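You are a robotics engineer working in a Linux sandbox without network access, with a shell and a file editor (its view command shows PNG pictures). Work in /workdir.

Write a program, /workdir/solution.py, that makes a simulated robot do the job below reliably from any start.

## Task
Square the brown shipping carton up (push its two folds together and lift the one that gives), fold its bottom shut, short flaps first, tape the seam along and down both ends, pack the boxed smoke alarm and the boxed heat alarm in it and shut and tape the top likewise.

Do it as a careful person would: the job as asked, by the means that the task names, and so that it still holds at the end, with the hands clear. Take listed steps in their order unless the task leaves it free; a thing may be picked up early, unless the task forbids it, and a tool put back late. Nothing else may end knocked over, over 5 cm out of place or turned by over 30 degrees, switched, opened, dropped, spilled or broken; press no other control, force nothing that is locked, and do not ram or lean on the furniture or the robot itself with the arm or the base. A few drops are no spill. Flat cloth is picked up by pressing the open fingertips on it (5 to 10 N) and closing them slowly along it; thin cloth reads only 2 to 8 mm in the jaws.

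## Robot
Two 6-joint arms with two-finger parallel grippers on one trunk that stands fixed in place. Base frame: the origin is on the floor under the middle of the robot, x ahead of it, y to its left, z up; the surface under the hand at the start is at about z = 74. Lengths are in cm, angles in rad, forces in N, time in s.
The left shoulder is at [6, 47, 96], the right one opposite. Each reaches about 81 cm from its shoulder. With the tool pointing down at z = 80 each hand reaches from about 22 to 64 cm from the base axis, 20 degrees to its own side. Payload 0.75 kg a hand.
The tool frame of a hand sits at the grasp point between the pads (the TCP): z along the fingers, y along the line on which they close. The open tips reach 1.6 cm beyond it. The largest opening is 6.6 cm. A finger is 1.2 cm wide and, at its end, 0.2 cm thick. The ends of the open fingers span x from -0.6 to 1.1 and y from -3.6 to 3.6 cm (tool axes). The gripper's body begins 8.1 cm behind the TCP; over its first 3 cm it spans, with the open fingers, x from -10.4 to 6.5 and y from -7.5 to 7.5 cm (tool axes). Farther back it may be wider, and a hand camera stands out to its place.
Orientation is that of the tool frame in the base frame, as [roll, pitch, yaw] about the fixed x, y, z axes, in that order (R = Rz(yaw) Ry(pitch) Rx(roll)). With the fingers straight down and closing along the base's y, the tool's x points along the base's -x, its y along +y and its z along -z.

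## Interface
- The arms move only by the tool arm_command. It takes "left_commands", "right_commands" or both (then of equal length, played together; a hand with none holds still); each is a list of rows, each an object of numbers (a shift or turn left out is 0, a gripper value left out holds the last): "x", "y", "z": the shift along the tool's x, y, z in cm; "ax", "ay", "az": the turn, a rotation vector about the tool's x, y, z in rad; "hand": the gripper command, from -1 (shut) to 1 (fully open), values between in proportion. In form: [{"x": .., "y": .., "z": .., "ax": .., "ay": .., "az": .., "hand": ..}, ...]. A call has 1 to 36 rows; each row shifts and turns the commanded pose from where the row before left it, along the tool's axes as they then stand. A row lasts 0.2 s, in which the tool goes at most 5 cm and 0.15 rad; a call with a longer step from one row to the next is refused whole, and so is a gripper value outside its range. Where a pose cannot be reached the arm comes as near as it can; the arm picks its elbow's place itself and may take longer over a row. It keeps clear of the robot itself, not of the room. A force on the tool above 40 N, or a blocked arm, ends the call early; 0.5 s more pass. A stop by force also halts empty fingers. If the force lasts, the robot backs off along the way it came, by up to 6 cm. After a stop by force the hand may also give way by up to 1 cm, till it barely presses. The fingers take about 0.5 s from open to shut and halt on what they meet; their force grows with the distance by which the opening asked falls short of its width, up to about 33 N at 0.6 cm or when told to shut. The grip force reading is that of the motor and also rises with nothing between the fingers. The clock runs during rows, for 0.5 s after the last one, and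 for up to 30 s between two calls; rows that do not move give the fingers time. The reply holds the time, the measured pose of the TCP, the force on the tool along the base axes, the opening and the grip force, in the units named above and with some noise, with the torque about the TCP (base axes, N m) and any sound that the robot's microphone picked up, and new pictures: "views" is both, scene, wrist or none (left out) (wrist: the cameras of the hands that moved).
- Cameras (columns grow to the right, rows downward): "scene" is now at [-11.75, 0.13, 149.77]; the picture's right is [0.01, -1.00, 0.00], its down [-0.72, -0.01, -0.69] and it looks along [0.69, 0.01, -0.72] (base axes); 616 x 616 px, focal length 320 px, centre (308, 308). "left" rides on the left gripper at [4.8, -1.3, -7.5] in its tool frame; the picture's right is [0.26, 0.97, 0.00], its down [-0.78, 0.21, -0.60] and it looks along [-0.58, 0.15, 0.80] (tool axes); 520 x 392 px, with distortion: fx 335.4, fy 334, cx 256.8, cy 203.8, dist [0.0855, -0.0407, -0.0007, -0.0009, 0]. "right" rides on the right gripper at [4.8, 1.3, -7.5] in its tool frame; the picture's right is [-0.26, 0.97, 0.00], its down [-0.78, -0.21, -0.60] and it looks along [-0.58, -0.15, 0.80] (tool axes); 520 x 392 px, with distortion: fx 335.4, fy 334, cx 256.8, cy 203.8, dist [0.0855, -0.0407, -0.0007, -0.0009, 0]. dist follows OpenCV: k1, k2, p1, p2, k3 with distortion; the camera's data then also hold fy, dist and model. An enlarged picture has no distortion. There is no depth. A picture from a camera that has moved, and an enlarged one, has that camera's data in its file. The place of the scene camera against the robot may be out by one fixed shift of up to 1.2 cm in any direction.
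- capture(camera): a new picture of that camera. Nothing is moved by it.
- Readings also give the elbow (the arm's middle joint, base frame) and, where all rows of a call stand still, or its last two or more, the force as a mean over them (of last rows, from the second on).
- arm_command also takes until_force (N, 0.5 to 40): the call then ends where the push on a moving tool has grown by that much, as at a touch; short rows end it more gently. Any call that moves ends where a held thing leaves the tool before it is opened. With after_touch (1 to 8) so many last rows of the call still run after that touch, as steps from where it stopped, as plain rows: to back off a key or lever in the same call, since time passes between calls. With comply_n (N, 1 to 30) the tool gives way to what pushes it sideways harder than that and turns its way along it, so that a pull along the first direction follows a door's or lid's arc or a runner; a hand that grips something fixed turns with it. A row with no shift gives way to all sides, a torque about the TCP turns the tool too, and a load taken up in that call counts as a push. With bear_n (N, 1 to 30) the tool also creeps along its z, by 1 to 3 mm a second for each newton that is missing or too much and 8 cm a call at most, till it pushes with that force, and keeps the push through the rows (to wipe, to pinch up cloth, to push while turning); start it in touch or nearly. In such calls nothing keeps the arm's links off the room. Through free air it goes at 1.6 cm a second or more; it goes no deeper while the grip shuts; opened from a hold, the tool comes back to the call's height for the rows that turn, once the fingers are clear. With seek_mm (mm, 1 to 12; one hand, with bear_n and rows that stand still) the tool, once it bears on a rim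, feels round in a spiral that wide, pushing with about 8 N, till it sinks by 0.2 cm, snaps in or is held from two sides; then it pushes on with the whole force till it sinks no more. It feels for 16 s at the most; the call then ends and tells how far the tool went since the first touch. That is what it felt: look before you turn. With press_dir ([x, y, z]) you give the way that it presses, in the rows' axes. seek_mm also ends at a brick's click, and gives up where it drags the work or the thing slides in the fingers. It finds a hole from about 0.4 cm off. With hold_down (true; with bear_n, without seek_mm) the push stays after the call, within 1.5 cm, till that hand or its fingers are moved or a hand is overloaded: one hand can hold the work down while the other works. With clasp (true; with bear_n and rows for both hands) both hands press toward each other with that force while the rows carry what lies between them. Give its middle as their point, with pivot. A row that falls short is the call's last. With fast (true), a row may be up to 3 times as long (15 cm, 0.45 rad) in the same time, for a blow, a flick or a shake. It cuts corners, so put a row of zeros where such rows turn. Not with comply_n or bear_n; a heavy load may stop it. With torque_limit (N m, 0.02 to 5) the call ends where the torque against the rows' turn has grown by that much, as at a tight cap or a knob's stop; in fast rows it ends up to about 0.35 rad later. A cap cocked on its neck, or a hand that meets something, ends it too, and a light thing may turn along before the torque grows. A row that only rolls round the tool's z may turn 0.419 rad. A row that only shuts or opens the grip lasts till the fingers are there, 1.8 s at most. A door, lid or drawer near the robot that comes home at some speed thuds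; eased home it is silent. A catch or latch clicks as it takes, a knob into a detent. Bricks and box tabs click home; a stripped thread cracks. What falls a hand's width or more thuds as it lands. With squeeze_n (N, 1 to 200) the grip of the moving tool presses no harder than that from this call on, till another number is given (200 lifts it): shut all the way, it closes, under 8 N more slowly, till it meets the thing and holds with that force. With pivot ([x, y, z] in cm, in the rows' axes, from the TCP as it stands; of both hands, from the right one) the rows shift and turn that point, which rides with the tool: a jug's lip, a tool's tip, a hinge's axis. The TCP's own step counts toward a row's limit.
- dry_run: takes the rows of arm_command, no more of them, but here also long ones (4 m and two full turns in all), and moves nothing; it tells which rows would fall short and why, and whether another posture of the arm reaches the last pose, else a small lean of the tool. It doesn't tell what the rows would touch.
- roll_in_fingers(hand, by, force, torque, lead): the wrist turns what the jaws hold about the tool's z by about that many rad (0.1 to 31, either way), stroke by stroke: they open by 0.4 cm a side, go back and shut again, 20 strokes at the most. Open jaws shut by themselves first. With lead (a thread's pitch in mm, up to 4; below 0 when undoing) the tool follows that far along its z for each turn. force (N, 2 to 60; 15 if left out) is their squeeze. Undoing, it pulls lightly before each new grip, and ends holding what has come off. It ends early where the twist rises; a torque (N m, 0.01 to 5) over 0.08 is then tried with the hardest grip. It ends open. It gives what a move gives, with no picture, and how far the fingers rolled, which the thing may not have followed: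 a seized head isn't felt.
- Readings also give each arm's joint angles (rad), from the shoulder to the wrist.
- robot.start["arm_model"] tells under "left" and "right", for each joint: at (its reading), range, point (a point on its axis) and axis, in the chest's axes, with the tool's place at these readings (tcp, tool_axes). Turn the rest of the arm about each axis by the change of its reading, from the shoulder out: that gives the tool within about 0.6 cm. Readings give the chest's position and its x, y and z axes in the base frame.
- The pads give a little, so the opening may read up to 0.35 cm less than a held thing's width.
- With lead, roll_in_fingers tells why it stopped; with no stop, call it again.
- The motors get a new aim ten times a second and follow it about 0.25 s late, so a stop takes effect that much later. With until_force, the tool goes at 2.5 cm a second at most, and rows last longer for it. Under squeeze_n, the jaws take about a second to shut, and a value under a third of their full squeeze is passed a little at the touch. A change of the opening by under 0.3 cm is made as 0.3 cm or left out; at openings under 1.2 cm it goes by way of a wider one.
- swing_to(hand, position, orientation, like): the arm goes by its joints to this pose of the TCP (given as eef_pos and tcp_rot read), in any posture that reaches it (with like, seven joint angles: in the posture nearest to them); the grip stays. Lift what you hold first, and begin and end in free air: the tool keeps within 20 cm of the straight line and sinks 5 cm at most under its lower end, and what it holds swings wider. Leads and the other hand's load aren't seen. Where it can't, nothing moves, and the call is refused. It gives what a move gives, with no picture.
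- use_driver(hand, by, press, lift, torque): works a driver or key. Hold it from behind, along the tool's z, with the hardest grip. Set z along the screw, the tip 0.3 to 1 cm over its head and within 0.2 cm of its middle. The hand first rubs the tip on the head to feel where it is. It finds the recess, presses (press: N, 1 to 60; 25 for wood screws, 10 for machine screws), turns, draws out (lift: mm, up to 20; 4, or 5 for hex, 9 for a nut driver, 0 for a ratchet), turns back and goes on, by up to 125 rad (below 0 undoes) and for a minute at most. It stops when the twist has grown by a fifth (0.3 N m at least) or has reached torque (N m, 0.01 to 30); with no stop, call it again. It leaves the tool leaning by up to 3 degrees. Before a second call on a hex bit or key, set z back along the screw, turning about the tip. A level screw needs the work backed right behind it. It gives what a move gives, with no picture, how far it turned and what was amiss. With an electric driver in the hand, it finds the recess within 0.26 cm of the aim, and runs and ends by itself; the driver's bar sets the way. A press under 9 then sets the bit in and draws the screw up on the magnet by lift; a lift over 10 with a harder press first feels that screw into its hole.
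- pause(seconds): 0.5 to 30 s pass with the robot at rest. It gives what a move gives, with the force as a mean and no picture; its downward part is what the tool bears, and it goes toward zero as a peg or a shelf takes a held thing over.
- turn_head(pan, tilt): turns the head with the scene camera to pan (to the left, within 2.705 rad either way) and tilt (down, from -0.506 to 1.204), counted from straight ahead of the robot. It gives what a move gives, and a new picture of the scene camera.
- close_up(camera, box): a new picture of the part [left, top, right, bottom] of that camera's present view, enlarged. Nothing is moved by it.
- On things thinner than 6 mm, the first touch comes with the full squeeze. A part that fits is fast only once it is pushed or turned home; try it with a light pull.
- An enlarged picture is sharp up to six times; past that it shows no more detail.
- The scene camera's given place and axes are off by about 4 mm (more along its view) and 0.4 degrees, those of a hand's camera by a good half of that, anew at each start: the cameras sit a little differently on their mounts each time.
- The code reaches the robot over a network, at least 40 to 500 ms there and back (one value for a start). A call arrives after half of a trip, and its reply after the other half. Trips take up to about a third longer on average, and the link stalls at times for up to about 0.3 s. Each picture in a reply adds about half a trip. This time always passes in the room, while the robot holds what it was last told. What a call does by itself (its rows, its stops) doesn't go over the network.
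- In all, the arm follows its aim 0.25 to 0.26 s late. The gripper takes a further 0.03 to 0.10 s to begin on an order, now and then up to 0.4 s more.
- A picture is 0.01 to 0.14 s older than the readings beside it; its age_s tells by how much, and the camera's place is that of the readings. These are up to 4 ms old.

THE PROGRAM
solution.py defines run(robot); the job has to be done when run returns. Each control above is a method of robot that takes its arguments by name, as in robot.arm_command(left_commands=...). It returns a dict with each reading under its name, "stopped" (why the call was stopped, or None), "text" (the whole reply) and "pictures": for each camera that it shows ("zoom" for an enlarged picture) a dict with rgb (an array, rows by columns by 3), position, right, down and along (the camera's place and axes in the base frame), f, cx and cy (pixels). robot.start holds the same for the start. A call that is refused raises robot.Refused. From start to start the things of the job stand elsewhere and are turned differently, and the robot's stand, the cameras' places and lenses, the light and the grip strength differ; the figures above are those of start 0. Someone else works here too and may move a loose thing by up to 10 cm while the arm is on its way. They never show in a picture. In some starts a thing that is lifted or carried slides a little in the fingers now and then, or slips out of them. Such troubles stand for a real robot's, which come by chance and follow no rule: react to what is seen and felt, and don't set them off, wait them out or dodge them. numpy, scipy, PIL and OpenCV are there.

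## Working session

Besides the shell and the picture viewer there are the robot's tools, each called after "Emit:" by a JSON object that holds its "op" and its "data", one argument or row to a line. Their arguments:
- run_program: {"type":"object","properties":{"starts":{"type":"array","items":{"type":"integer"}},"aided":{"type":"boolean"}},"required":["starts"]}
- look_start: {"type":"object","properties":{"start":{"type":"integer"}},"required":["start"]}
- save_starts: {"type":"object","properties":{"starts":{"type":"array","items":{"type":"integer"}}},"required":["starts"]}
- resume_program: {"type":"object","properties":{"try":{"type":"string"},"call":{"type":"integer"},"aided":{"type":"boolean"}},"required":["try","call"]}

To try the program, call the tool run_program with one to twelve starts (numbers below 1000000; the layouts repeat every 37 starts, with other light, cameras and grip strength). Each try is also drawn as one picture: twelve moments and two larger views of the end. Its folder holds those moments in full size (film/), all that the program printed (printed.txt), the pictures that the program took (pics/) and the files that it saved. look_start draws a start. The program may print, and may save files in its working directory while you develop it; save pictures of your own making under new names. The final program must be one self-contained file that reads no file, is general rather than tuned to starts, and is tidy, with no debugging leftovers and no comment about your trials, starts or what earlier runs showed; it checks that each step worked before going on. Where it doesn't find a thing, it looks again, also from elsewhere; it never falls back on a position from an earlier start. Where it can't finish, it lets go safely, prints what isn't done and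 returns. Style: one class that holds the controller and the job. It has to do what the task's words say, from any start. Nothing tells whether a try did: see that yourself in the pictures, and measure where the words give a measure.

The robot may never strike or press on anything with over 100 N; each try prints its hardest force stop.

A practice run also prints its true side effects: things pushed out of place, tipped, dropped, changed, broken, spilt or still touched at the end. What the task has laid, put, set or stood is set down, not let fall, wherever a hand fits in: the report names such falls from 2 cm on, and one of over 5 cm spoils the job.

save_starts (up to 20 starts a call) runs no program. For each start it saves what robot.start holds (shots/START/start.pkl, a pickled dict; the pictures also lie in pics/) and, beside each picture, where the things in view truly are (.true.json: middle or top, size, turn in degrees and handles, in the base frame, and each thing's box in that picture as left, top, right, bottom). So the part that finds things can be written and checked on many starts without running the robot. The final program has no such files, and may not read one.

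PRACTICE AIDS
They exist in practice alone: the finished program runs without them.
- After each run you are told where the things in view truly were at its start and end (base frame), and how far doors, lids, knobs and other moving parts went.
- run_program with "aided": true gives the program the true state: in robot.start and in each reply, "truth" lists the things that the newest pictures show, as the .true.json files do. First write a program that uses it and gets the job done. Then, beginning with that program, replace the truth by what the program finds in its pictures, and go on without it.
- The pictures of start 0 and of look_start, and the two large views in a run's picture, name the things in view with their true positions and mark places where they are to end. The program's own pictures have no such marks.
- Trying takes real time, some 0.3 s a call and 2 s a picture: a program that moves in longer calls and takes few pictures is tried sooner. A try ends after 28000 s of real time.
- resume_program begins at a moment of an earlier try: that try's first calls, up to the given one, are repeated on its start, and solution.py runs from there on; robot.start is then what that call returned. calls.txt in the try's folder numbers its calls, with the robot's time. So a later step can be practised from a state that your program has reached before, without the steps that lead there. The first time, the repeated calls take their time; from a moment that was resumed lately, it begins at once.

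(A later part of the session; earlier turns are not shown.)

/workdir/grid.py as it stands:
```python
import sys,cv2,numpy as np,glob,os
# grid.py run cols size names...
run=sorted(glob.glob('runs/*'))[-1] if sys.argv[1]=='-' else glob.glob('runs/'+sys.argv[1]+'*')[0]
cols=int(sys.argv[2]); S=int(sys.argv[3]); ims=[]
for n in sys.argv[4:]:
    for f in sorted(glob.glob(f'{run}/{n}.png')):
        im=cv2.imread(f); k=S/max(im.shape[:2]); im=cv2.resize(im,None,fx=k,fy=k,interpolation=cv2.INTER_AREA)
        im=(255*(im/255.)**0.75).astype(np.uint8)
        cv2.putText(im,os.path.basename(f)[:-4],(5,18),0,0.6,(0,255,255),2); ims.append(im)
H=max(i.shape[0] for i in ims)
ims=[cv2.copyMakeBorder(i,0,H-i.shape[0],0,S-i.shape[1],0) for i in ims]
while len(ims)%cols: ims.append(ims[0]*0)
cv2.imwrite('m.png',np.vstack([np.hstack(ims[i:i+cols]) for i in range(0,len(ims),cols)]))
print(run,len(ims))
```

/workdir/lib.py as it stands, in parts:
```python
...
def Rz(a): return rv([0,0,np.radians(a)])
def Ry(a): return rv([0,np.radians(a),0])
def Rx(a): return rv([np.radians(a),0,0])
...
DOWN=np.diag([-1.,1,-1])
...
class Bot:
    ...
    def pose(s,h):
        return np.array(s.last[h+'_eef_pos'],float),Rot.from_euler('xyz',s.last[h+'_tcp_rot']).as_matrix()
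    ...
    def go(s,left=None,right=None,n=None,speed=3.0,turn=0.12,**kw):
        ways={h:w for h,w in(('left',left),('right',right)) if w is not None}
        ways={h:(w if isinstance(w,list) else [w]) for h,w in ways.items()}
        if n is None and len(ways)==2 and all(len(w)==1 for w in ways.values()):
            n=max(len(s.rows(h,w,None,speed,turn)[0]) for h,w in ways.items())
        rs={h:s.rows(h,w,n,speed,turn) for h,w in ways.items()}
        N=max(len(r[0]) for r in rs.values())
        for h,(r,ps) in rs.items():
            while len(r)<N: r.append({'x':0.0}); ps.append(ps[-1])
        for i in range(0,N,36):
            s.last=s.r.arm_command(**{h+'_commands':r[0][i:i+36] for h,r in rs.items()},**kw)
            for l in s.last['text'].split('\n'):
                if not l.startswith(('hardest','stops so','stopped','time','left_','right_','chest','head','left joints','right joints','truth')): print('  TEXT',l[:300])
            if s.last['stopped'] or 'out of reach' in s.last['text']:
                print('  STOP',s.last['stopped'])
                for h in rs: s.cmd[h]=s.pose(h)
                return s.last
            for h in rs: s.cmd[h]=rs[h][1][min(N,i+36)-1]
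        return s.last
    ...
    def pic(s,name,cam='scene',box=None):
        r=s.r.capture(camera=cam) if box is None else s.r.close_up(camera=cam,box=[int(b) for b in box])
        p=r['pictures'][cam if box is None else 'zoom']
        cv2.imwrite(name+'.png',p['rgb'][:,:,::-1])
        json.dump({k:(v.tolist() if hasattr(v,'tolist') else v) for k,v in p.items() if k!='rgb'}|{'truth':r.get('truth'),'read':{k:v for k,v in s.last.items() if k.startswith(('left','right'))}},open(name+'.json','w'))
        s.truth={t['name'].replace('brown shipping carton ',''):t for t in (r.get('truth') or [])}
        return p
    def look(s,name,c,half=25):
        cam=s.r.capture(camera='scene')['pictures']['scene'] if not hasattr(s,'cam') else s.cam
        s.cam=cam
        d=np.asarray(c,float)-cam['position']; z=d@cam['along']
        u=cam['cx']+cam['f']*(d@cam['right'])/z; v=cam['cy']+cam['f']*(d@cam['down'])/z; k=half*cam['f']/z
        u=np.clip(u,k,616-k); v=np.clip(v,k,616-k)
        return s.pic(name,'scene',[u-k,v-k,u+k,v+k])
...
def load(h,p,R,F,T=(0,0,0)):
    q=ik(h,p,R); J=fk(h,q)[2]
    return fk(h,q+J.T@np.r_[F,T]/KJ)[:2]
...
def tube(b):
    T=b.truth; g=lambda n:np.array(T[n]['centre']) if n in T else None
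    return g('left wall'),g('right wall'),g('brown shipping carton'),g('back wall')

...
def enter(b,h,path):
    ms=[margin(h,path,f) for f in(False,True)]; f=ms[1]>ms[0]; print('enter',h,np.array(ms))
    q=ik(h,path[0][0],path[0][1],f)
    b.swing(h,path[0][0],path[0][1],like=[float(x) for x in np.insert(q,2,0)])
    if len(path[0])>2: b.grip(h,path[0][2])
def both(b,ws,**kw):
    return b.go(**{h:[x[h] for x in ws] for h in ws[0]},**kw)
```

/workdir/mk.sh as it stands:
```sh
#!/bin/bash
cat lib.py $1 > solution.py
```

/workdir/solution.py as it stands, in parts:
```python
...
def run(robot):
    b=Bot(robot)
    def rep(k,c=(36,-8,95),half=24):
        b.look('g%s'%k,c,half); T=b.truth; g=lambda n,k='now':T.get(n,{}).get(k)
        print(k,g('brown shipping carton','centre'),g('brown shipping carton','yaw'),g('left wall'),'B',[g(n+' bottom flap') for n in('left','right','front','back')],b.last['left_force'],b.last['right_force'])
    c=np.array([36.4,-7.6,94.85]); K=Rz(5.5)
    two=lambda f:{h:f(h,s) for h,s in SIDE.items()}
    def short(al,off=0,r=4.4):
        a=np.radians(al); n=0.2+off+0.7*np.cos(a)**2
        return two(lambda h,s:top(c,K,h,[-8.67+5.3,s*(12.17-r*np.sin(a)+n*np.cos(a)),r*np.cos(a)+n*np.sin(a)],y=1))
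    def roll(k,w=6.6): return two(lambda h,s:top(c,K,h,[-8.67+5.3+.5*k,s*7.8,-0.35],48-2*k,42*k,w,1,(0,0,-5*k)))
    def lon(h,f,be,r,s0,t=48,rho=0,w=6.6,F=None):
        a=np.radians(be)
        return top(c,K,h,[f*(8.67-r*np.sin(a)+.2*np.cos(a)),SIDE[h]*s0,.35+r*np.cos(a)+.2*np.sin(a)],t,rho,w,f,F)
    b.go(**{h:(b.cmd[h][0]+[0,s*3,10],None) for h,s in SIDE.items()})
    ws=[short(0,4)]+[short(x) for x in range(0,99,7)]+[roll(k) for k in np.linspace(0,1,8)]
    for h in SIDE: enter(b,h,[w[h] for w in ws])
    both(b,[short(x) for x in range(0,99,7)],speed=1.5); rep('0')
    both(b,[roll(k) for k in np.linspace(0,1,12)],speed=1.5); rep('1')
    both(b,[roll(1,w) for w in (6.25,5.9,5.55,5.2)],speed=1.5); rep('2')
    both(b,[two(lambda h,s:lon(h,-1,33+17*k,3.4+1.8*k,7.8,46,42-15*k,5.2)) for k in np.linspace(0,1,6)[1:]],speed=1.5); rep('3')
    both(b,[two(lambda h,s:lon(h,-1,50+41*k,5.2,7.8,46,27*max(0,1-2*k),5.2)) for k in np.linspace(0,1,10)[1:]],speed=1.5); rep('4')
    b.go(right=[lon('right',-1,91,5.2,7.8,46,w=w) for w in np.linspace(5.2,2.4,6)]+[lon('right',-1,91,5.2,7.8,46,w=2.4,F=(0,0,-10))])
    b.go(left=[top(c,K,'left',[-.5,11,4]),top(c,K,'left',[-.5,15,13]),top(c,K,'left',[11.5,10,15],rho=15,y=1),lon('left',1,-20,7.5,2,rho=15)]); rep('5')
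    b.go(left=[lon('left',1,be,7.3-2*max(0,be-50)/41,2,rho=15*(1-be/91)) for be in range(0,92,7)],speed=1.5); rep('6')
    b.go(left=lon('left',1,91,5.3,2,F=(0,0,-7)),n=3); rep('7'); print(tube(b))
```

View /workdir/m.png

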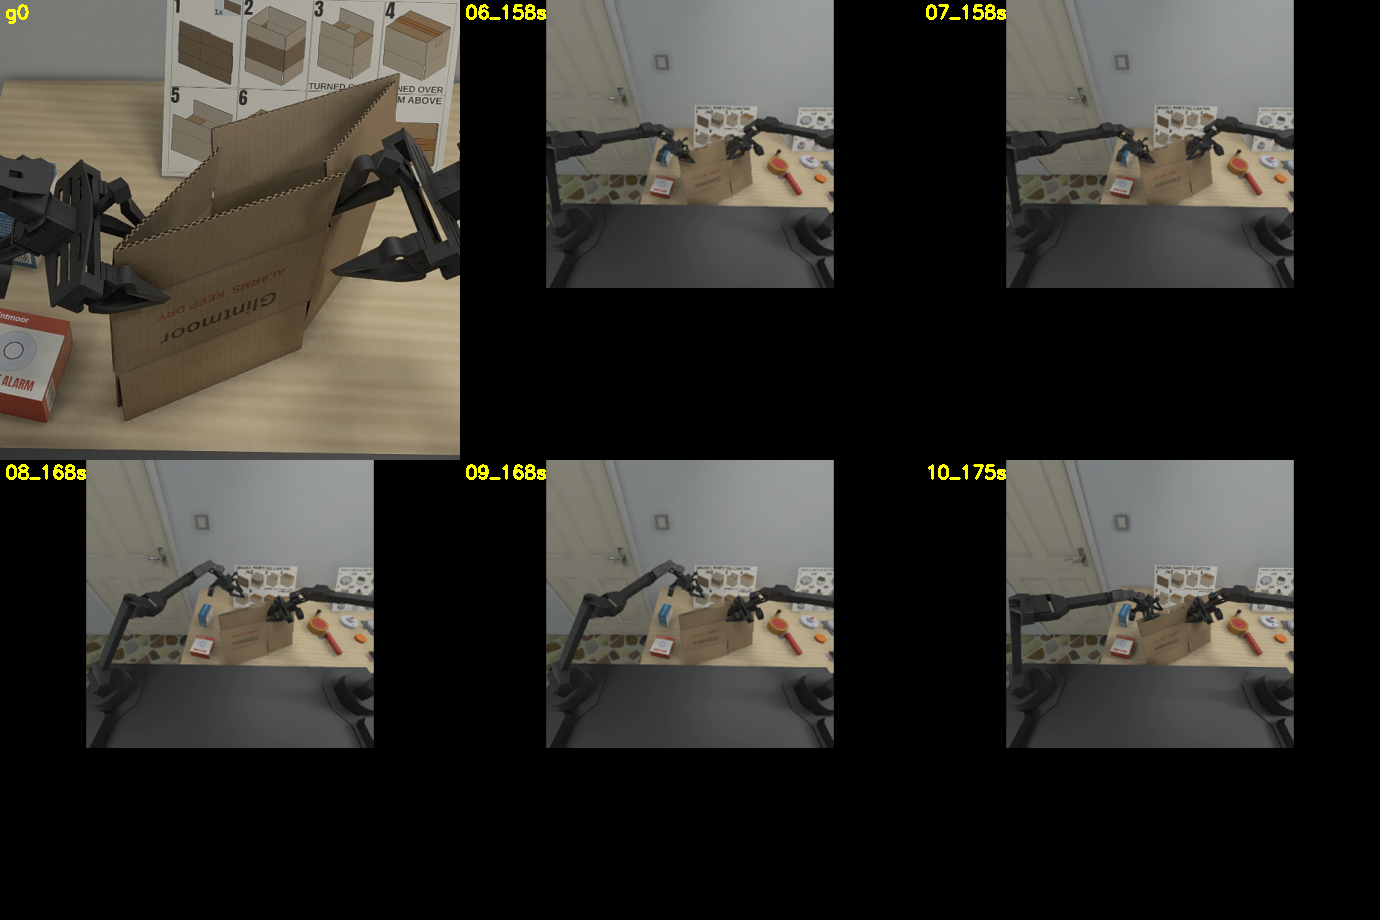

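```bash
cd /workdir; cat > e15.py <<'EOF'
SIDE={'left':1,'right':-1}
def top(c,K,h,pos,t=48,rho=0,w=6.6,y=0,F=None):
    """fingertip (y=-1 near finger, +1 far finger) at pos in the carton frame"""
    s=SIDE[h]; R=K@Ry(rho)@Rx(-s*t)@Rz(s*90)@DOWN
    p=c+K@np.array(pos,float)-R@[-0.4,-s*y*w/2,1.6]
    if F is not None: p,R=load(h,p,R,np.array(F,float))
    return p,R,w/3.3-1
def run(robot):
    b=Bot(robot); S={}
    def rep(k,upd=False,c=(36,-8,95),half=24):
        b.look('g%s'%k,c,half); T=b.truth; g=lambda n,k='now':T.get(n,{}).get(k)
        print(k,g('brown shipping carton','centre'),g('brown shipping carton','yaw'),g('left wall'),'B',[g(n+' bottom flap') for n in('left','right','front','back')],'T',[g(n+' top flap') for n in('front','back')])
        if upd:
            l,r,f,k=tube(b); S['c']=np.r_[(l+r)[:2]/2,94.85]; S['K']=Rz(np.degrees(np.arctan2(*(l-r)[1::-1]))-90)
    two=lambda f:{h:f(h,s) for h,s in SIDE.items()}
    P=lambda h,pos,*a,**k:top(S['c'],S['K'],h,pos,*a,**k)
    def splay(u,z): return two(lambda h,s:P(h,[s*u,0,z],38,-15 if s>0 else 0,0))
    def short(al,off=0,r=6.3):
        a=np.radians(al); n=0.2+off+0.7*np.cos(a)**2
        return two(lambda h,s:P(h,[-s*.4,s*(12.17-r*np.sin(a)+n*np.cos(a)),r*np.cos(a)+n*np.sin(a)],w=0))
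    def str_(u,z,s0=7.8): return two(lambda h,s:P(h,[-8.67+u,s*s0,z],48,0,6.6,1))
    def roll(k,w=6.6): return two(lambda h,s:P(h,[-8.67+5.9+.3*k,s*7.8,-0.35],48-2*k,42*k,w,1,(0,0,-5*k)))
    def lon(h,f,be,r,s0,t=48,rho=0,w=6.6,F=None):
        a=np.radians(be)
        return P(h,[f*(8.67-r*np.sin(a)+.2*np.cos(a)),SIDE[h]*s0,.35+r*np.cos(a)+.2*np.sin(a)],t,rho,w,f,F)
    b.go(**{h:(b.cmd[h][0]+[0,s*3,10],None) for h,s in SIDE.items()}); rep('00',1)
    ws=[short(0,4,13),splay(5,13),splay(11,6.5)]+[short(x) for x in range(0,99,7)]+[roll(k) for k in np.linspace(0,1,8)]
    for h in SIDE: enter(b,h,[w[h] for w in ws])
    both(b,[splay(5,13),splay(5,7)]); both(b,[splay(8,7),splay(11,6.3)],speed=1.5); rep('01')
    both(b,[splay(6,7),splay(5,13),short(0,4,13)]); rep('02',1)
    both(b,[short(0,3)]+[short(x) for x in range(0,99,7)],speed=1.5); rep('03',1)
    both(b,[short(x) for x in range(90,30,-15)]+[str_(2.5,11,11)]); rep('04',1)
    both(b,[str_(2.5,6),str_(5.9,5)],speed=1.5); rep('05')
    both(b,[str_(5.9,-.35)],speed=1.5); rep('06')
    both(b,[roll(k) for k in np.linspace(0,1,12)],speed=1.5); rep('1')
    both(b,[roll(1,w) for w in (6.25,5.9,5.55,5.2)],speed=1.5); rep('2')
    both(b,[two(lambda h,s:lon(h,-1,38+12*k,3.6+1.6*k,7.8,46,42-15*k,5.2)) for k in np.linspace(0,1,6)[1:]],speed=1.5); rep('3')
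    both(b,[two(lambda h,s:lon(h,-1,50+41*k,5.2,7.8,46,27*max(0,1-2*k),5.2)) for k in np.linspace(0,1,10)[1:]],speed=1.5); rep('4')
    b.go(right=[lon('right',-1,91,5.2,7.8,46,w=w) for w in np.linspace(5.2,2.4,6)]+[lon('right',-1,91,5.2,7.8,46,w=2.4,F=(0,0,-10))])
    b.go(left=[P('left',[-.5,11,4]),P('left',[-.5,15,13]),P('left',[13,10,15],rho=15,y=1),lon('left',1,-30,7.5,3,rho=15)]); rep('5')
    b.go(left=[lon('left',1,be,7.3-2*max(0,be-50)/41,3,rho=15*(1-be/91)) for be in range(-21,92,7)],speed=1.5); rep('6')
    b.go(left=lon('left',1,91,5.3,3,F=(0,0,-7)),n=3); rep('7'); print(tube(b))
EOF
./mk.sh e15.py
```

```text
(no output)
```

Emit:
{"op": "resume_program", "data": {
  "try": "026_start15",
  "call": 73,
  "aided": true
}}

```text
start 15: the program crashed; ended at 191 s after 34 calls; force stops 0; side effects: shipper is still touched; shipper right bottom is still touched; shipper front bottom is still touched; picture: runs/034_start15/film.png
truly, at the start (base frame, cm): brown shipping carton middle [42.2, -13.6, 74.2], turned -95.0 degrees; boxed smoke alarm middle [35.0, 18.5, 79.2], turned -89.0 degrees; brown shipping carton inside top [36.5, -13.0, 82.8], turned -95.0 degrees; boxed heat alarm middle [52.0, 17.8, 79.2], turned -13.0 degrees; brown shipping carton left bottom flap middle [32.3, -9.1, 74.9], turned to 0.0 degrees (shut 90.0, open 0.0); brown shipping carton front bottom flap middle [31.6, -12.5, 74.2], turned to 0.0 degrees (shut 90.0, open 0.0); brown shipping carton left wall middle [42.5, -10.1, 74.9], turned to 2.0 degrees (shut 90.0, open 0.0); brown shipping carton back bottom flap middle [30.0, -29.5, 75.2], turned to 0.0 degrees (shut 90.0, open 0.0); brown shipping carton back wall middle [40.6, -30.5, 75.2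], turned to 178.0 degrees (shut 90.0, open 0.0); brown shipping carton left top flap middle [52.7, -11.0, 74.9], turned to 0.0 degrees (shut 90.0, open 0.0); brown shipping carton front top flap middle [52.8, -14.6, 74.2], turned to 0.0 degrees (shut 90.0, open 0.0); brown shipping carton back top flap middle [51.2, -31.5, 75.2], turned to 0.0 degrees (shut 90.0, open 0.0)
truly, at the end (base frame, cm): brown shipping carton middle [30.0, -7.0, 88.9], turned -101.0 degrees; boxed smoke alarm middle [30.8, 16.6, 76.6], turned -102.0 degrees; boxed heat alarm middle [52.0, 17.8, 79.2], turned -13.0 degrees; brown shipping carton right bottom flap middle [36.9, -16.4, 95.0], turned to 88.3 degrees (shut 90.0, open 0.0); brown shipping carton front bottom flap middle [30.9, -7.2, 99.4], turned to 11.9 degrees (shut 90.0, open 0.0); brown shipping carton right wall middle [36.1, -20.7, 88.9], turned to 90.1 degrees (shut 90.0, open 0.0); brown shipping carton left bottom flap middle [40.1, -0.9, 95.8], turned to 77.7 degrees (shut 90.0, open 0.0); brown shipping carton back bottom flap middle [47.1, -10.5, 99.6], turned to -1.3 degrees (shut 90.0, open 0.0); brown shipping carton right top flap middle [36.1, -20.7, 78.7], turned to -0.0 degrees (shut 90.0, open 0.0); brown shipping carton back wall middle [47.0, -10.4, 88.9], turned to 89.9 degrees (shut 90.0, open 0.0); brown shipping carton left wall middle [41.0, 3.2, 88.9], turned to 90.1 degrees (shut 90.0, open 0.0); brown shipping carton front top flap middle [30.1, -7.1, 78.3], turned to 1.7 degrees (shut 90.0, open 0.0); brown shipping carton back top flap middle [47.0, -10.4, 78.3], turned to 0.5 degrees (shut 90.0, open 0.0); brown shipping carton left top flap middle [41.0, 3.2, 78.7], turned to 0.0 degrees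 (shut 90.0, open 0.0); red tape gun middle [42.4, -53.8, 76.9], turned 5.0 degrees
truly, parts that move: brown shipping carton left bottom flap turns from 90 (shut) to 0 (open) degrees: 0 at the start, 0 to 96.2 on the way, 77.7 at the end; brown shipping carton front bottom flap turns from 90 (shut) to 0 (open) degrees: 0 at the start, -13.8 to 29.5 on the way, 11.9 at the end; brown shipping carton left wall turns from 90 (shut) to 0 (open) degrees: 2 at the start, 2 to 97.3 on the way, 90.1 at the end; brown shipping carton back bottom flap turns from 90 (shut) to 0 (open) degrees: 0 at the start, -6.8 to 0 on the way, -1.3 at the end; brown shipping carton back wall turns from 90 (shut) to 0 (open) degrees: 178 at the start, 82.7 to 178 on the way, 89.9 at the end; brown shipping carton left top flap turns from 90 (shut) to 0 (open) degrees: 0 at the start, 0 to 0 on the way, 0 at the end; brown shipping carton front top flap turns from 90 (shut) to 0 (open) degrees: 0 at the start, -5.7 to 1.7 on the way, 1.7 at the end; brown shipping carton back top flap turns from 90 (shut) to 0 (open) degrees: 0 at the start, 0 to 8.2 on the way, 0.5 at the end
00 [27.5, -7.3, 88.9] -85.0 81.9 B [-0.0, 0.0, 0.1, 0.0] T [0.5, 0.8]
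enter left [0.47 0.07]
enter right [0.71 0.34]
01 [27.2, -8.1, 88.9] -102.0 97.3 B [-0.0, 0.0, -13.8, -6.8] T [0.8, 0.6]
02 [27.0, -7.3, 88.9] -104.0 95.9 B [-0.0, 0.0, -1.2, -1.3] T [1.0, 0.6]
03 [27.3, -7.1, 88.9] -103.0 92.1 B [96.2, 97.1, -1.5, -1.5] T [0.6, 0.6]
04 [24.9, -6.2, 88.9] -101.0 87.8 B [50.8, 50.9, -1.5, -1.4] T [0.6, 0.5]
05 [24.9, -6.2, 88.9] -101.0 87.8 B [50.8, 50.9, -1.5, -1.4] T [0.6, 0.5]
06 [24.9, -6.2, 88.9] -101.0 87.8 B [91.0, 93.4, -1.5, -1.4] T [0.6, 0.5]
1 [26.2, -6.4, 88.9] -101.0 87.9 B [92.6, 94.6, 19.3, -1.4] T [-5.7, 8.2]
2 [26.1, -6.4, 88.9] -101.0 88.0 B [92.1, 94.0, 29.5, -1.4] T [-5.1, 7.6]
3 [28.0, -6.8, 88.9] -102.0 89.2 B [90.4, 87.0, 18.9, -1.4] T [-1.9, 7.8]
4 [29.8, -6.9, 88.9] -102.0 88.8 B [85.6, 84.7, 12.6, -1.3] T [-2.8, 4.3]
  TEXT left hand out of reach, approached as far as the arm can: row 11 (row 11: the arm is stretched; short by 2.2 cm and 0.052 rad)
  STOP None
5 [30.0, -7.0, 88.9] -101.0 90.1 B [77.7, 88.3, 12.0, -1.3] T [1.5, 0.5]
  TEXT left hand out of reach, approached as far as the arm can: row 2 (row 2: the arm is stretched; short by 0.8 cm and 0.0 rad)
  STOP None
6 [30.0, -7.0, 88.9] -101.0 90.1 B [77.7, 88.3, 11.9, -1.3] T [1.6, 0.5]
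Traceback (most recent call last):
  File "solution.py", line 196, in run
    b.go(left=lon('left',1,91,5.3,3,F=(0,0,-7)),n=3); rep('7'); print(tube(b))
    ~~~~^^^^^^^^^^^^^^^^^^^^^^^^^^^^^^^^^^^^^^^^^^^^
  File "solution.py", line 45, in go
    s.last=s.r.arm_command(**{h+'_commands':r[0][i:i+36] for h,r in rs.items()},**kw)
           ~~~~~~~~~~~~~~~^^^^^^^^^^^^^^^^^^^^^^^^^^^^^^^^^^^^^^^^^^^^^^^^^^^^^^^^^^^
Refused: row 1 steps farther than a row can; nothing moved
```

```bash
cd /workdir
cat > e15.py <<'EOF'
SIDE={'left':1,'right':-1}
def top(c,K,h,pos,t=48,rho=0,w=6.6,y=0,F=None,at=None):
    """fingertip (y=-1 near finger, +1 far finger) at pos in the carton frame"""
    s=SIDE[h]; R=K@Ry(rho)@Rx(-s*t)@Rz(s*90)@DOWN
    a=np.array([-0.4,0,1.6]) if at is None else np.array(at,float)
    p=c+K@np.array(pos,float)-R@[a[0],-s*y*(w/2+a[1]),a[2]]
    if F is not None: p,R=load(h,p,R,np.array(F,float))
    return p,R,w/3.3-1
def run(robot):
    b=Bot(robot); S={}
    def rep(k,upd=False,c=(36,-8,95),half=24):
        b.look('g%s'%k,c,half); T=b.truth; g=lambda n,k='now':T.get(n,{}).get(k)
        print(k,g('brown shipping carton','centre'),g('brown shipping carton','yaw'),g('left wall'),'B',[g(n+' bottom flap') for n in('left','right','front','back')],'T',[g(n+' top flap') for n in('front','back')])
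        if upd:
            l,r,f,k=tube(b); S['c']=np.r_[(l+r)[:2]/2,94.85]; S['K']=Rz(np.degrees(np.arctan2(*(l-r)[1::-1]))-90); S['sk']=((k-f)@S['K'][:,1])/17.35
    two=lambda f:{h:f(h,s) for h,s in SIDE.items()}
    P=lambda h,pos,*a,**k:top(S['c'],S['K'],h,pos,*a,**k)
    def splay(u,z): return two(lambda h,s:P(h,[s*u,s*u*S['sk']*0.7,z],42,-20 if s>0 else 0,0))
    def short(al,off=0,r=5.6):
        a=np.radians(al); n=0.2+off+0.7*np.cos(a)**2
        return two(lambda h,s:P(h,[0,s*(12.17-r*np.sin(a)+n*np.cos(a)),r*np.cos(a)+n*np.sin(a)],np.interp(al,[50,97],[48,58]),w=0))
    def str_(u,z,s0=8,t=55): return P('right',[-8.67+u,-s0,z],t,0,6.6,1)
    E=[-2.0,1.7,-2.2]
    def roll(k,w=6.6,F=12): return P('right',[-8.67+6.1+1.7,-12.17,0.15],58-16*k,42*k,w,1,(0,0,-F),at=E)
    def lon(h,f,be,r,s0,t=48,rho=0,w=0,F=None):
        a=np.radians(be)
        return P(h,[f*(8.67-r*np.sin(a)+.3*np.cos(a)),SIDE[h]*s0,.35+r*np.cos(a)+.3*np.sin(a)],t,rho,w,f,F)
    b.go(**{h:(b.cmd[h][0]+[0,s*3,10],None) for h,s in SIDE.items()}); rep('00',1)
    ws=[short(0,4,13),splay(5,13),splay(11,6.5)]+[short(x) for x in range(0,99,7)]
    for h in SIDE: enter(b,h,[w[h] for w in ws])
    both(b,[splay(5,13),splay(5,7)]); both(b,[splay(8,7),splay(11.3,6.3)],speed=1.5); rep('01')
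    both(b,[splay(6,7),splay(5,13),short(0,4,13)]); rep('02',1)
    both(b,[short(0,3)]+[short(x) for x in range(0,99,7)],speed=1.5); rep('03',1)
    b.go(left=P('left',[0,12.17,.15],58,0,0,0,(0,0,-10),at=[-2.4,0,-3.3]),n=3)
    b.go(right=[short(x)['right'] for x in range(90,30,-15)]+[P('right',[0,-15,6],55,0,0),str_(3.3,6,15)]); rep('04',1)
    b.go(right=[str_(3.3,5),str_(6.1,5),str_(6.1,-.3)],speed=1.5); b.go(right=roll(0),n=3); rep('06')
    b.go(right=[roll(k) for k in np.linspace(0,1,12)],speed=1.5); rep('1')
    b.go(right=[roll(1,w) for w in np.linspace(6.2,3.4,8)],speed=1.5); rep('2',1)
    b.go(left=[P('left',[0,10,4],55,0,0),P('left',[0,14,12],45,0,0),lon('left',-1,10,12,3,38,-25),lon('left',-1,15,7.3,2,38,-25)]); rep('3')
    b.go(left=[lon('left',-1,be,7.3,2,38,-25) for be in range(20,61,8)],speed=1.5); rep('4')
    p,R=b.cmd['right']; b.go(right=[(p+R@[0,.8,0]*1,R,5/3.3-1),(p+R@[0,.8,0]+S['K']@[0,-7,2.5],R),(p+S['K']@[0,-9,10],R)],speed=1.5); rep('5')
    b.go(left=[lon('left',-1,be,7.3,2,38,-25) for be in (68,76,84,91)]+[lon('left',-1,91,7.3,2,38,-25,F=(0,0,-13))],speed=1.5); rep('6',1)
    b.go(right=[P('right',[10,-12,14],45,15,0),lon('right',1,-25,11,2,45,15),lon('right',1,-25,7.3,2,45,15)])
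    b.go(right=[lon('right',1,be,7.3,2,45,15) for be in range(-14,92,7)],speed=1.5); rep('7')
    print(tube(b))
EOF
./mk.sh e15.py
```

```text
(no output)
```

Emit:
{"op": "resume_program", "data": {
  "try": "026_start15",
  "call": 73,
  "aided": true
}}

```text
start 15: the program ran to its end; ended at 201 s after 35 calls; force stops 1, the hardest at 45 N; side effects: shipper front bottom is still touched; shipper back bottom is still touched; picture: runs/035_start15/film.png
truly, at the start (base frame, cm): brown shipping carton middle [42.2, -13.6, 74.2], turned -95.0 degrees; boxed smoke alarm middle [35.0, 18.5, 79.2], turned -89.0 degrees; brown shipping carton inside top [36.5, -13.0, 82.8], turned -95.0 degrees; boxed heat alarm middle [52.0, 17.8, 79.2], turned -13.0 degrees; brown shipping carton left bottom flap middle [32.3, -9.1, 74.9], turned to 0.0 degrees (shut 90.0, open 0.0); brown shipping carton front bottom flap middle [31.6, -12.5, 74.2], turned to 0.0 degrees (shut 90.0, open 0.0); brown shipping carton left wall middle [42.5, -10.1, 74.9], turned to 2.0 degrees (shut 90.0, open 0.0); brown shipping carton back bottom flap middle [30.0, -29.5, 75.2], turned to 0.0 degrees (shut 90.0, open 0.0); brown shipping carton back wall middle [40.6, -30.5, 75.2], turned to 178.0 degrees (shut 90.0, open 0.0); brown shipping carton left top flap middle [52.7, -11.0, 74.9], turned to 0.0 degrees (shut 90.0, open 0.0); brown shipping carton front top flap middle [52.8, -14.6, 74.2], turned to 0.0 degrees (shut 90.0, open 0.0); brown shipping carton back top flap middle [51.2, -31.5, 75.2], turned to 0.0 degrees (shut 90.0, open 0.0)
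truly, at the end (base frame, cm): brown shipping carton middle [31.6, -10.9, 88.9], turned -121.0 degrees; boxed smoke alarm middle [30.8, 16.6, 76.6], turned -102.0 degrees; boxed heat alarm middle [52.0, 17.8, 79.2], turned -13.0 degrees; brown shipping carton back bottom flap middle [46.3, -19.4, 99.5], turned to 4.8 degrees (shut 90.0, open 0.0); brown shipping carton front bottom flap middle [32.4, -11.4, 99.4], turned to 12.0 degrees (shut 90.0, open 0.0); brown shipping carton left bottom flap middle [43.3, -8.4, 95.9], turned to 75.5 degrees (shut 90.0, open 0.0); brown shipping carton right bottom flap middle [35.1, -22.1, 95.5], turned to 81.4 degrees (shut 90.0, open 0.0); brown shipping carton back wall middle [46.7, -19.6, 88.9], turned to 89.4 degrees (shut 90.0, open 0.0); brown shipping carton left wall middle [45.4, -4.8, 88.9], turned to 90.6 degrees (shut 90.0, open 0.0); brown shipping carton front top flap middle [31.7, -10.9, 78.3], turned to 0.6 degrees (shut 90.0, open 0.0); brown shipping carton right wall middle [32.9, -25.8, 88.9], turned to 90.6 degrees (shut 90.0, open 0.0); brown shipping carton left top flap middle [45.4, -4.8, 78.7], turned to 0.0 degrees (shut 90.0, open 0.0); brown shipping carton back top flap middle [46.7, -19.7, 78.3], turned to -0.4 degrees (shut 90.0, open 0.0); brown shipping carton right top flap middle [32.9, -25.7, 78.7], turned to -0.0 degrees (shut 90.0, open 0.0); carton leaflet middle [72.9, -21.8, 87.3], turned -92.0 degrees; red tape gun middle [42.4, -53.8, 76.9], turned 5.0 degrees
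truly, parts that move: brown shipping carton left bottom flap turns from 90 (shut) to 0 (open) degrees: 0 at the start, 0 to 102.9 on the way, 75.5 at the end; brown shipping carton front bottom flap turns from 90 (shut) to 0 (open) degrees: 0 at the start, -15.8 to 36.2 on the way, 12 at the end; brown shipping carton left wall turns from 90 (shut) to 0 (open) degrees: 2 at the start, 2 to 96.1 on the way, 90.6 at the end; brown shipping carton back bottom flap turns from 90 (shut) to 0 (open) degrees: 0 at the start, -7.8 to 4.9 on the way, 4.8 at the end; brown shipping carton back wall turns from 90 (shut) to 0 (open) degrees: 178 at the start, 83.9 to 178 on the way, 89.4 at the end; brown shipping carton left top flap turns from 90 (shut) to 0 (open) degrees: 0 at the start, 0 to 0 on the way, 0 at the end; brown shipping carton front top flap turns from 90 (shut) to 0 (open) degrees: 0 at the start, -1.7 to 2.3 on the way, 0.6 at the end; brown shipping carton back top flap turns from 90 (shut) to 0 (open) degrees: 0 at the start, -0.4 to 3.5 on the way, -0.4 at the end
00 [27.5, -7.3, 88.9] -85.0 81.9 B [-0.0, 0.0, 0.1, 0.0] T [0.5, 0.8]
enter left [0.52 0.06]
enter right [0.8  0.43]
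01 [27.3, -8.1, 88.9] -103.0 96.1 B [-0.0, 0.0, -15.8, -7.8] T [0.7, 0.7]
02 [27.0, -7.7, 88.9] -104.0 95.8 B [-0.0, 0.0, -3.0, -1.3] T [1.0, 0.7]
03 [27.2, -6.6, 88.9] -105.0 91.4 B [94.1, 96.6, -3.1, -1.5] T [1.4, 1.1]
04 [27.2, -6.6, 88.9] -105.0 91.3 B [102.9, 53.8, -3.1, -1.5] T [2.1, 0.5]
06 [27.1, -6.6, 88.9] -105.0 91.2 B [102.7, 104.7, -3.1, -1.5] T [2.3, 0.2]
1 [27.1, -6.6, 88.9] -105.0 91.1 B [102.7, 98.2, 19.4, -1.5] T [2.3, 0.1]
  STOP stopped in row 8 (right hand): the held thing left the tool; the commanded pose is now the measured one
2 [27.5, -6.6, 88.9] -104.0 90.8 B [102.4, 93.0, 36.2, -1.4] T [0.1, 2.1]
3 [27.5, -6.6, 88.9] -104.0 90.9 B [84.7, 92.7, 35.9, -1.4] T [0.0, 2.2]
4 [28.4, -6.8, 88.9] -107.0 92.1 B [83.0, 92.6, 36.2, -1.4] T [-1.7, 3.5]
5 [30.0, -10.7, 88.9] -110.0 92.0 B [76.3, 88.0, 18.6, -1.3] T [-1.5, 1.9]
6 [32.5, -11.3, 88.9] -114.0 92.0 B [75.3, 87.9, 17.1, -1.2] T [-1.6, 2.4]
  STOP stopped in row 14 (right hand): the force on the tool passed its limit at 45 N (the readings are from after the stop); the commanded pose is now the measured one
7 [31.6, -10.9, 88.9] -121.0 90.6 B [75.5, 81.4, 12.0, 4.8] T [0.6, -0.4]
(array([45.4, -4.8, 88.9]), array([ 32.9, -25.8,  88.9]), array([ 31.6, -10.9,  88.9]), array([ 46.7, -19.6,  88.9]))
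```

```bash
cd /workdir; python3 grid.py - 2 616 g1 g2 g4 g5; python3 - <<'EOF'
import json,numpy as np
for k in ('06','1','2','3','4','5'):
    d=json.load(open(f'/workdir/runs/035_start15/g{k}.json'))['read']
    print(k,d['right_eef_pos'],d['right_gripper_width'],d['right_grasp_force'],d['right_force'],d['left_eef_pos'],d['left_force'])
EOF
```

```text
runs/035_start15 4
06 [27.35, -16.14, 95.04] 6.6 0.5 [0.9, 4.4, 11.3] [37.04, -1.17, 94.6] [-2.1, -2.5, 13.3]
1 [28.02, -16.19, 98.06] 6.49 0.0 [-9.8, -1.0, 17.0] [37.04, -1.17, 94.6] [0.0, -2.7, 13.0]
2 [28.62, -16.28, 97.43] 3.25 2.2 [-1.8, -1.4, 3.6] [37.06, -1.19, 94.64] [-0.1, -0.1, 0.6]
3 [28.61, -16.27, 97.45] 3.23 1.3 [1.6, 0.2, 3.2] [28.89, -4.53, 105.72] [0.3, -1.3, 4.0]
4 [28.92, -16.38, 97.49] 3.45 0.0 [2.1, -1.0, 3.4] [31.91, -6.16, 102.21] [-7.9, 10.5, 1.6]
5 [26.39, -24.88, 106.84] 4.96 0.0 [1.6, 0.6, -5.1] [32.66, -5.91, 102.02] [-4.6, 6.9, 0.9]
```

View /workdir/m.png

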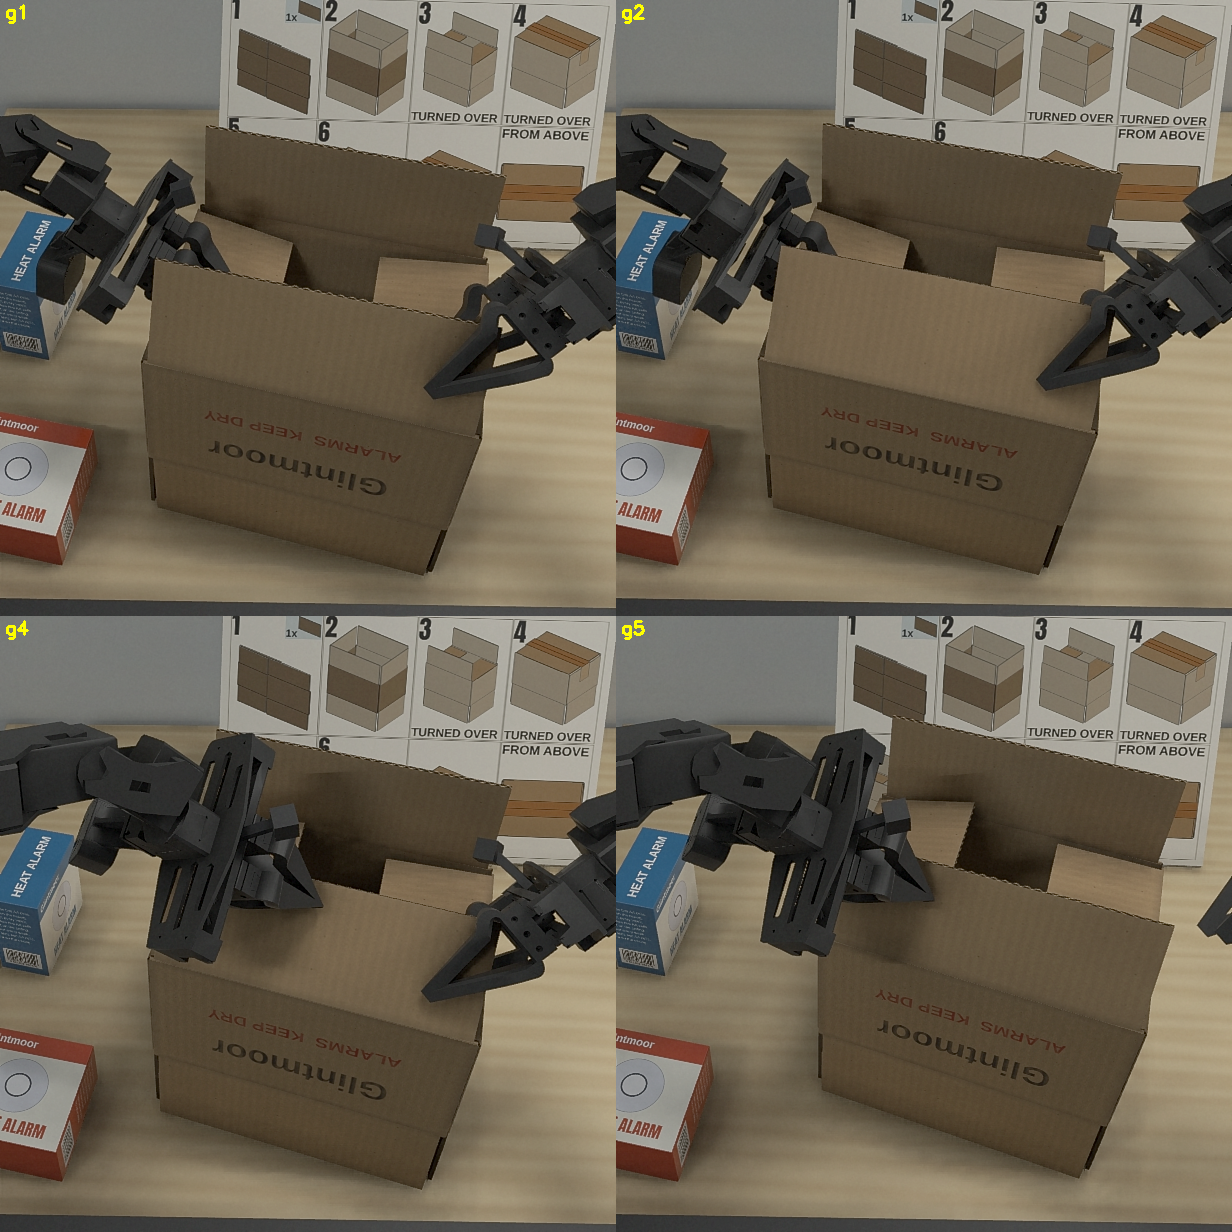

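```bash
cd /workdir
python3 - <<'EOF'
s=open('lib.py').read()
s=s.replace("for h in rs: s.cmd[h]=s.pose(h)\n","for h in (s.cmd if s.last['stopped'] else rs): s.cmd[h]=s.pose(h)\n")
s=s.replace("print('  STOP',s.last['stopped'])","print('  STOP',str(s.last['stopped'])[:90])")
open('lib.py','w').write(s)
s=open('e15.py').read()
a=s.index("    both(b,[splay(5,13)"); z=s.index("    both(b,[short(0,3)]")
s=s[:a]+s[z:]
s=s.replace("ws=[short(0,4,13),splay(5,13),splay(11,6.5)]","ws=[short(0,4)]")
s=s.replace("    b.go(left=P('left',[0,12.17,.15],58,0,0,0,(0,0,-10),at=[-2.4,0,-3.3]),n=3)","    anchor=P('left',[0,12.17,.15],58,0,0,0,(0,0,-10),at=[-2.4,0,-3.3]); b.go(left=anchor,n=3)")
s=s.replace("    b.go(right=[roll(1,w) for w in np.linspace(6.2,3.4,8)],speed=1.5); rep('2',1)",
"""    for ws_ in ((6.1,5.6,5.1,4.6),(4.1,3.6),(3.1,2.6)):
        b.go(right=[roll(1,w) for w in ws_],speed=1.5)
        if b.last['stopped']: b.go(right=roll(1,ws_[-1]),left=anchor,n=2)
        rep('2_%d'%(ws_[-1]*10))""")
s=s.replace("p+R@[0,.8,0]*1,R,5/3.3-1","p+R@[0,-.8,0],R,4.2/3.3-1").replace("p+R@[0,.8,0]+","p+R@[0,-.8,0]+")
open('e15.py','w').write(s)
EOF
./mk.sh e15.py
```

```text
(no output)
```

Emit:
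{"op": "resume_program", "data": {
  "try": "026_start15",
  "call": 73,
  "aided": true
}}

```text
start 15: the program ran to its end; ended at 192 s after 34 calls; force stops 0; side effects: shipper is still touched; shipper front bottom is still touched; shipper back bottom is still touched; picture: runs/036_start15/film.png
truly, at the start (base frame, cm): brown shipping carton middle [42.2, -13.6, 74.2], turned -95.0 degrees; boxed smoke alarm middle [35.0, 18.5, 79.2], turned -89.0 degrees; brown shipping carton inside top [36.5, -13.0, 82.8], turned -95.0 degrees; boxed heat alarm middle [52.0, 17.8, 79.2], turned -13.0 degrees; brown shipping carton left bottom flap middle [32.3, -9.1, 74.9], turned to 0.0 degrees (shut 90.0, open 0.0); brown shipping carton front bottom flap middle [31.6, -12.5, 74.2], turned to 0.0 degrees (shut 90.0, open 0.0); brown shipping carton left wall middle [42.5, -10.1, 74.9], turned to 2.0 degrees (shut 90.0, open 0.0); brown shipping carton back bottom flap middle [30.0, -29.5, 75.2], turned to 0.0 degrees (shut 90.0, open 0.0); brown shipping carton back wall middle [40.6, -30.5, 75.2], turned to 178.0 degrees (shut 90.0, open 0.0); brown shipping carton left top flap middle [52.7, -11.0, 74.9], turned to 0.0 degrees (shut 90.0, open 0.0); brown shipping carton front top flap middle [52.8, -14.6, 74.2], turned to 0.0 degrees (shut 90.0, open 0.0); brown shipping carton back top flap middle [51.2, -31.5, 75.2], turned to 0.0 degrees (shut 90.0, open 0.0)
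truly, at the end (base frame, cm): brown shipping carton middle [31.4, -13.2, 88.5], turned -105.0 degrees; boxed smoke alarm middle [30.8, 16.6, 76.6], turned -102.0 degrees; boxed heat alarm middle [52.0, 17.8, 79.2], turned -13.0 degrees; brown shipping carton back bottom flap middle [47.1, -17.5, 99.4], turned to 12.1 degrees (shut 90.0, open 0.0); brown shipping carton front bottom flap middle [32.0, -13.4, 99.0], turned to 11.6 degrees (shut 90.0, open 0.0); brown shipping carton left bottom flap middle [41.8, -7.8, 95.5], turned to 78.1 degrees (shut 90.0, open 0.0); brown shipping carton back wall middle [48.2, -17.8, 88.9], turned to 90.0 degrees (shut 90.0, open 0.0); brown shipping carton right bottom flap middle [37.5, -23.1, 95.5], turned to 78.0 degrees (shut 90.0, open 0.0); brown shipping carton left wall middle [43.0, -3.8, 88.7], turned to 89.9 degrees (shut 90.0, open 0.0); brown shipping carton right wall middle [36.6, -27.3, 88.7], turned to 89.9 degrees (shut 90.0, open 0.0); brown shipping carton front top flap middle [32.9, -13.6, 78.1], turned to 17.6 degrees (shut 90.0, open 0.0); brown shipping carton back top flap middle [48.4, -17.9, 78.3], turned to -0.0 degrees (shut 90.0, open 0.0); brown shipping carton left top flap middle [43.3, -3.7, 78.4], turned to -1.4 degrees (shut 90.0, open 0.0); brown shipping carton right top flap middle [36.8, -27.3, 78.4], turned to 0.9 degrees (shut 90.0, open 0.0); carton leaflet middle [72.9, -21.8, 87.3], turned -92.0 degrees; red tape gun middle [42.4, -53.8, 76.9], turned 5.0 degrees
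truly, parts that move: brown shipping carton left bottom flap turns from 90 (shut) to 0 (open) degrees: 0 at the start, 0 to 102.6 on the way, 78.1 at the end; brown shipping carton front bottom flap turns from 90 (shut) to 0 (open) degrees: 0 at the start, -1.4 to 48 on the way, 11.6 at the end; brown shipping carton left wall turns from 90 (shut) to 0 (open) degrees: 2 at the start, 2 to 92.1 on the way, 89.9 at the end; brown shipping carton back bottom flap turns from 90 (shut) to 0 (open) degrees: 0 at the start, -1.5 to 12.1 on the way, 12.1 at the end; brown shipping carton back wall turns from 90 (shut) to 0 (open) degrees: 178 at the start, 87.9 to 178 on the way, 90 at the end; brown shipping carton left top flap turns from 90 (shut) to 0 (open) degrees: 0 at the start, -1.4 to 0 on the way, -1.4 at the end; brown shipping carton front top flap turns from 90 (shut) to 0 (open) degrees: 0 at the start, -8.1 to 17.6 on the way, 17.6 at the end; brown shipping carton back top flap turns from 90 (shut) to 0 (open) degrees: 0 at the start, 0 to 8.2 on the way, -0 at the end
00 [27.5, -7.3, 88.9] -85.0 81.9 B [-0.0, 0.0, 0.1, 0.0] T [0.5, 0.8]
enter left [0.87 0.71]
enter right [0.96 0.59]
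03 [27.8, -8.2, 88.9] -85.0 87.8 B [91.9, 98.3, -1.4, -1.5] T [1.8, 0.8]
04 [27.8, -8.2, 88.9] -85.0 87.8 B [102.5, 54.7, -1.4, -1.5] T [1.7, 0.9]
06 [27.8, -8.2, 88.9] -85.0 87.7 B [102.5, 105.1, -1.4, -1.5] T [1.8, 0.8]
1 [27.9, -8.1, 88.9] -85.0 87.7 B [102.4, 102.9, 19.9, -1.5] T [1.0, 1.5]
2_46 [28.2, -8.1, 88.9] -85.0 87.7 B [102.4, 101.0, 31.2, -1.5] T [-1.0, 3.5]
2_36 [28.3, -8.1, 88.9] -85.0 87.7 B [102.4, 100.9, 38.4, -1.5] T [-1.3, 3.9]
2_26 [28.5, -8.0, 88.9] -84.0 87.7 B [102.4, 97.0, 48.0, -1.5] T [-2.4, 4.7]
3 [29.5, -7.9, 88.8] -83.0 88.1 B [88.4, 96.9, 36.5, -1.4] T [-7.6, 7.8]
4 [30.2, -7.9, 88.8] -86.0 91.1 B [84.9, 97.5, 38.5, -1.4] T [-8.1, 8.2]
5 [33.1, -12.8, 88.9] -94.0 92.1 B [77.6, 88.2, 20.9, -1.3] T [-1.5, 1.5]
6 [34.5, -12.8, 88.9] -95.0 92.1 B [77.6, 88.2, 21.1, -1.2] T [-2.8, 2.7]
7 [31.4, -13.2, 88.5] -105.0 89.9 B [78.0, 78.0, 11.6, 12.1] T [17.6, -0.0]
(array([43. , -3.8, 88.7]), array([ 36.6, -27.3,  88.7]), array([ 31.4, -13.2,  88.5]), array([ 48.2, -17.8,  88.9]))
```

```bash
cd /workdir
cat > e16.py <<'EOF'
SIDE={'left':1,'right':-1}
def top(c,K,h,pos,t=48,rho=0,w=6.6,y=0,F=None,at=None):
    s=SIDE[h]; R=K@Ry(rho)@Rx(-s*t)@Rz(s*90)@DOWN
    a=np.array([-0.4,0,1.6]) if at is None else np.array(at,float)
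    p=c+K@np.array(pos,float)-R@[a[0],-s*y*(w/2+a[1]),a[2]]
    if F is not None: p,R=load(h,p,R,np.array(F,float))
    return p,R,w/3.3-1
def run(robot):
    b=Bot(robot); S={}
    def rep(k,upd=False,c=(36,-8,95),half=24):
        b.look('g%s'%k,c,half); T=b.truth; g=lambda n,k='now':T.get(n,{}).get(k)
        print(k,g('brown shipping carton','centre'),g('brown shipping carton','yaw'),g('left wall'),'B',[g(n+' bottom flap') for n in('left','right','front','back')],'T',[g(n+' top flap') for n in('front','back')])
        if upd:
            l,r,f,k=tube(b); S['c']=np.r_[(l+r)[:2]/2,94.85]; S['K']=Rz(np.degrees(np.arctan2(*(l-r)[1::-1]))-90)
    P=lambda h,pos,*a,**k:top(S['c'],S['K'],h,pos,*a,**k)
    X=3.3
    def W(s,z,lam):
        R=S['K']@Rx(lam)@DOWN
        return S['c']+S['K']@[X,s,z]-R@[0,-3.4,1.6],R,1
    def arc(al,r,n):
        a=np.radians(al); return 12.17-r*np.sin(a)+n*np.cos(a),r*np.cos(a)+n*np.sin(a)
    def short(al,off=0):
        s,z=arc(min(al,99),4.8+np.interp(al,[0,90],[1.5,0]),0.2+off+0.7*np.cos(np.radians(al))**2); s2,z2=arc(al,6.5,0.3+off)
        return dict(left=P('left',[X,s,z],np.interp(al,[50,97],[48,55]),w=0),right=W(-s2,z2,np.interp(al,[0,105],[42,20])))
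    def lon(h,f,be,r,s0,t=48,rho=0,w=0,F=None):
        a=np.radians(be)
        return P(h,[f*(8.67-r*np.sin(a)+.3*np.cos(a)),SIDE[h]*s0,.35+r*np.cos(a)+.3*np.sin(a)],t,rho,w,f,F)
    b.go(**{h:(b.cmd[h][0]+[0,s*3,10],None) for h,s in SIDE.items()}); rep('00',1)
    ws=[short(0,4)]+[short(x) for x in range(0,106,7)]
    for h in SIDE: enter(b,h,[w[h] for w in ws])
    both(b,[short(0,3)]+[short(x) for x in range(0,106,7)],speed=1.5); rep('0',1)
    b.go(right=[W(-4.5,-2,20),W(-3.3,-2.7,20),W(-1.9,-2.7,20)],speed=1); rep('1'); b.pic('h1','right')
    b.go(left=[P('left',[X,11,3],55,0,0),P('left',[X,16,8],50,0,0),P('left',[-11,16,11],40,-25,0),lon('left',-1,-15,7.4,4,40,-25)]); rep('2',1)
    b.go(left=[lon('left',-1,be,7.4,4,40,-25) for be in range(0,36,7)],speed=1.5); rep('3')
    b.go(left=[lon('left',-1,be,7.4,4,40,-25) for be in range(42,64,7)],speed=1.5); rep('4')
    b.go(right=[W(-3,0,20),W(-7,9,20)],speed=1.5); rep('5')
    b.go(left=[lon('left',-1,be,7.4,4,40,-25) for be in (70,77,84,91)]+[lon('left',-1,91,7.4,4,40,-25,F=(0,0,-10))],speed=1.5); rep('6',1)
    ws=[P('right',[6,-12,14],45,15,0),lon('right',1,-25,12,0,45,15),lon('right',1,-25,7.3,0,45,15)]
    enter(b,'right',ws); b.go(right=ws[1:])
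    b.go(right=[lon('right',1,be,7.3,0,45,15) for be in range(-14,92,7)],speed=1.5); rep('7')
    print(tube(b))
EOF
./mk.sh e16.py
```

```text
(no output)
```

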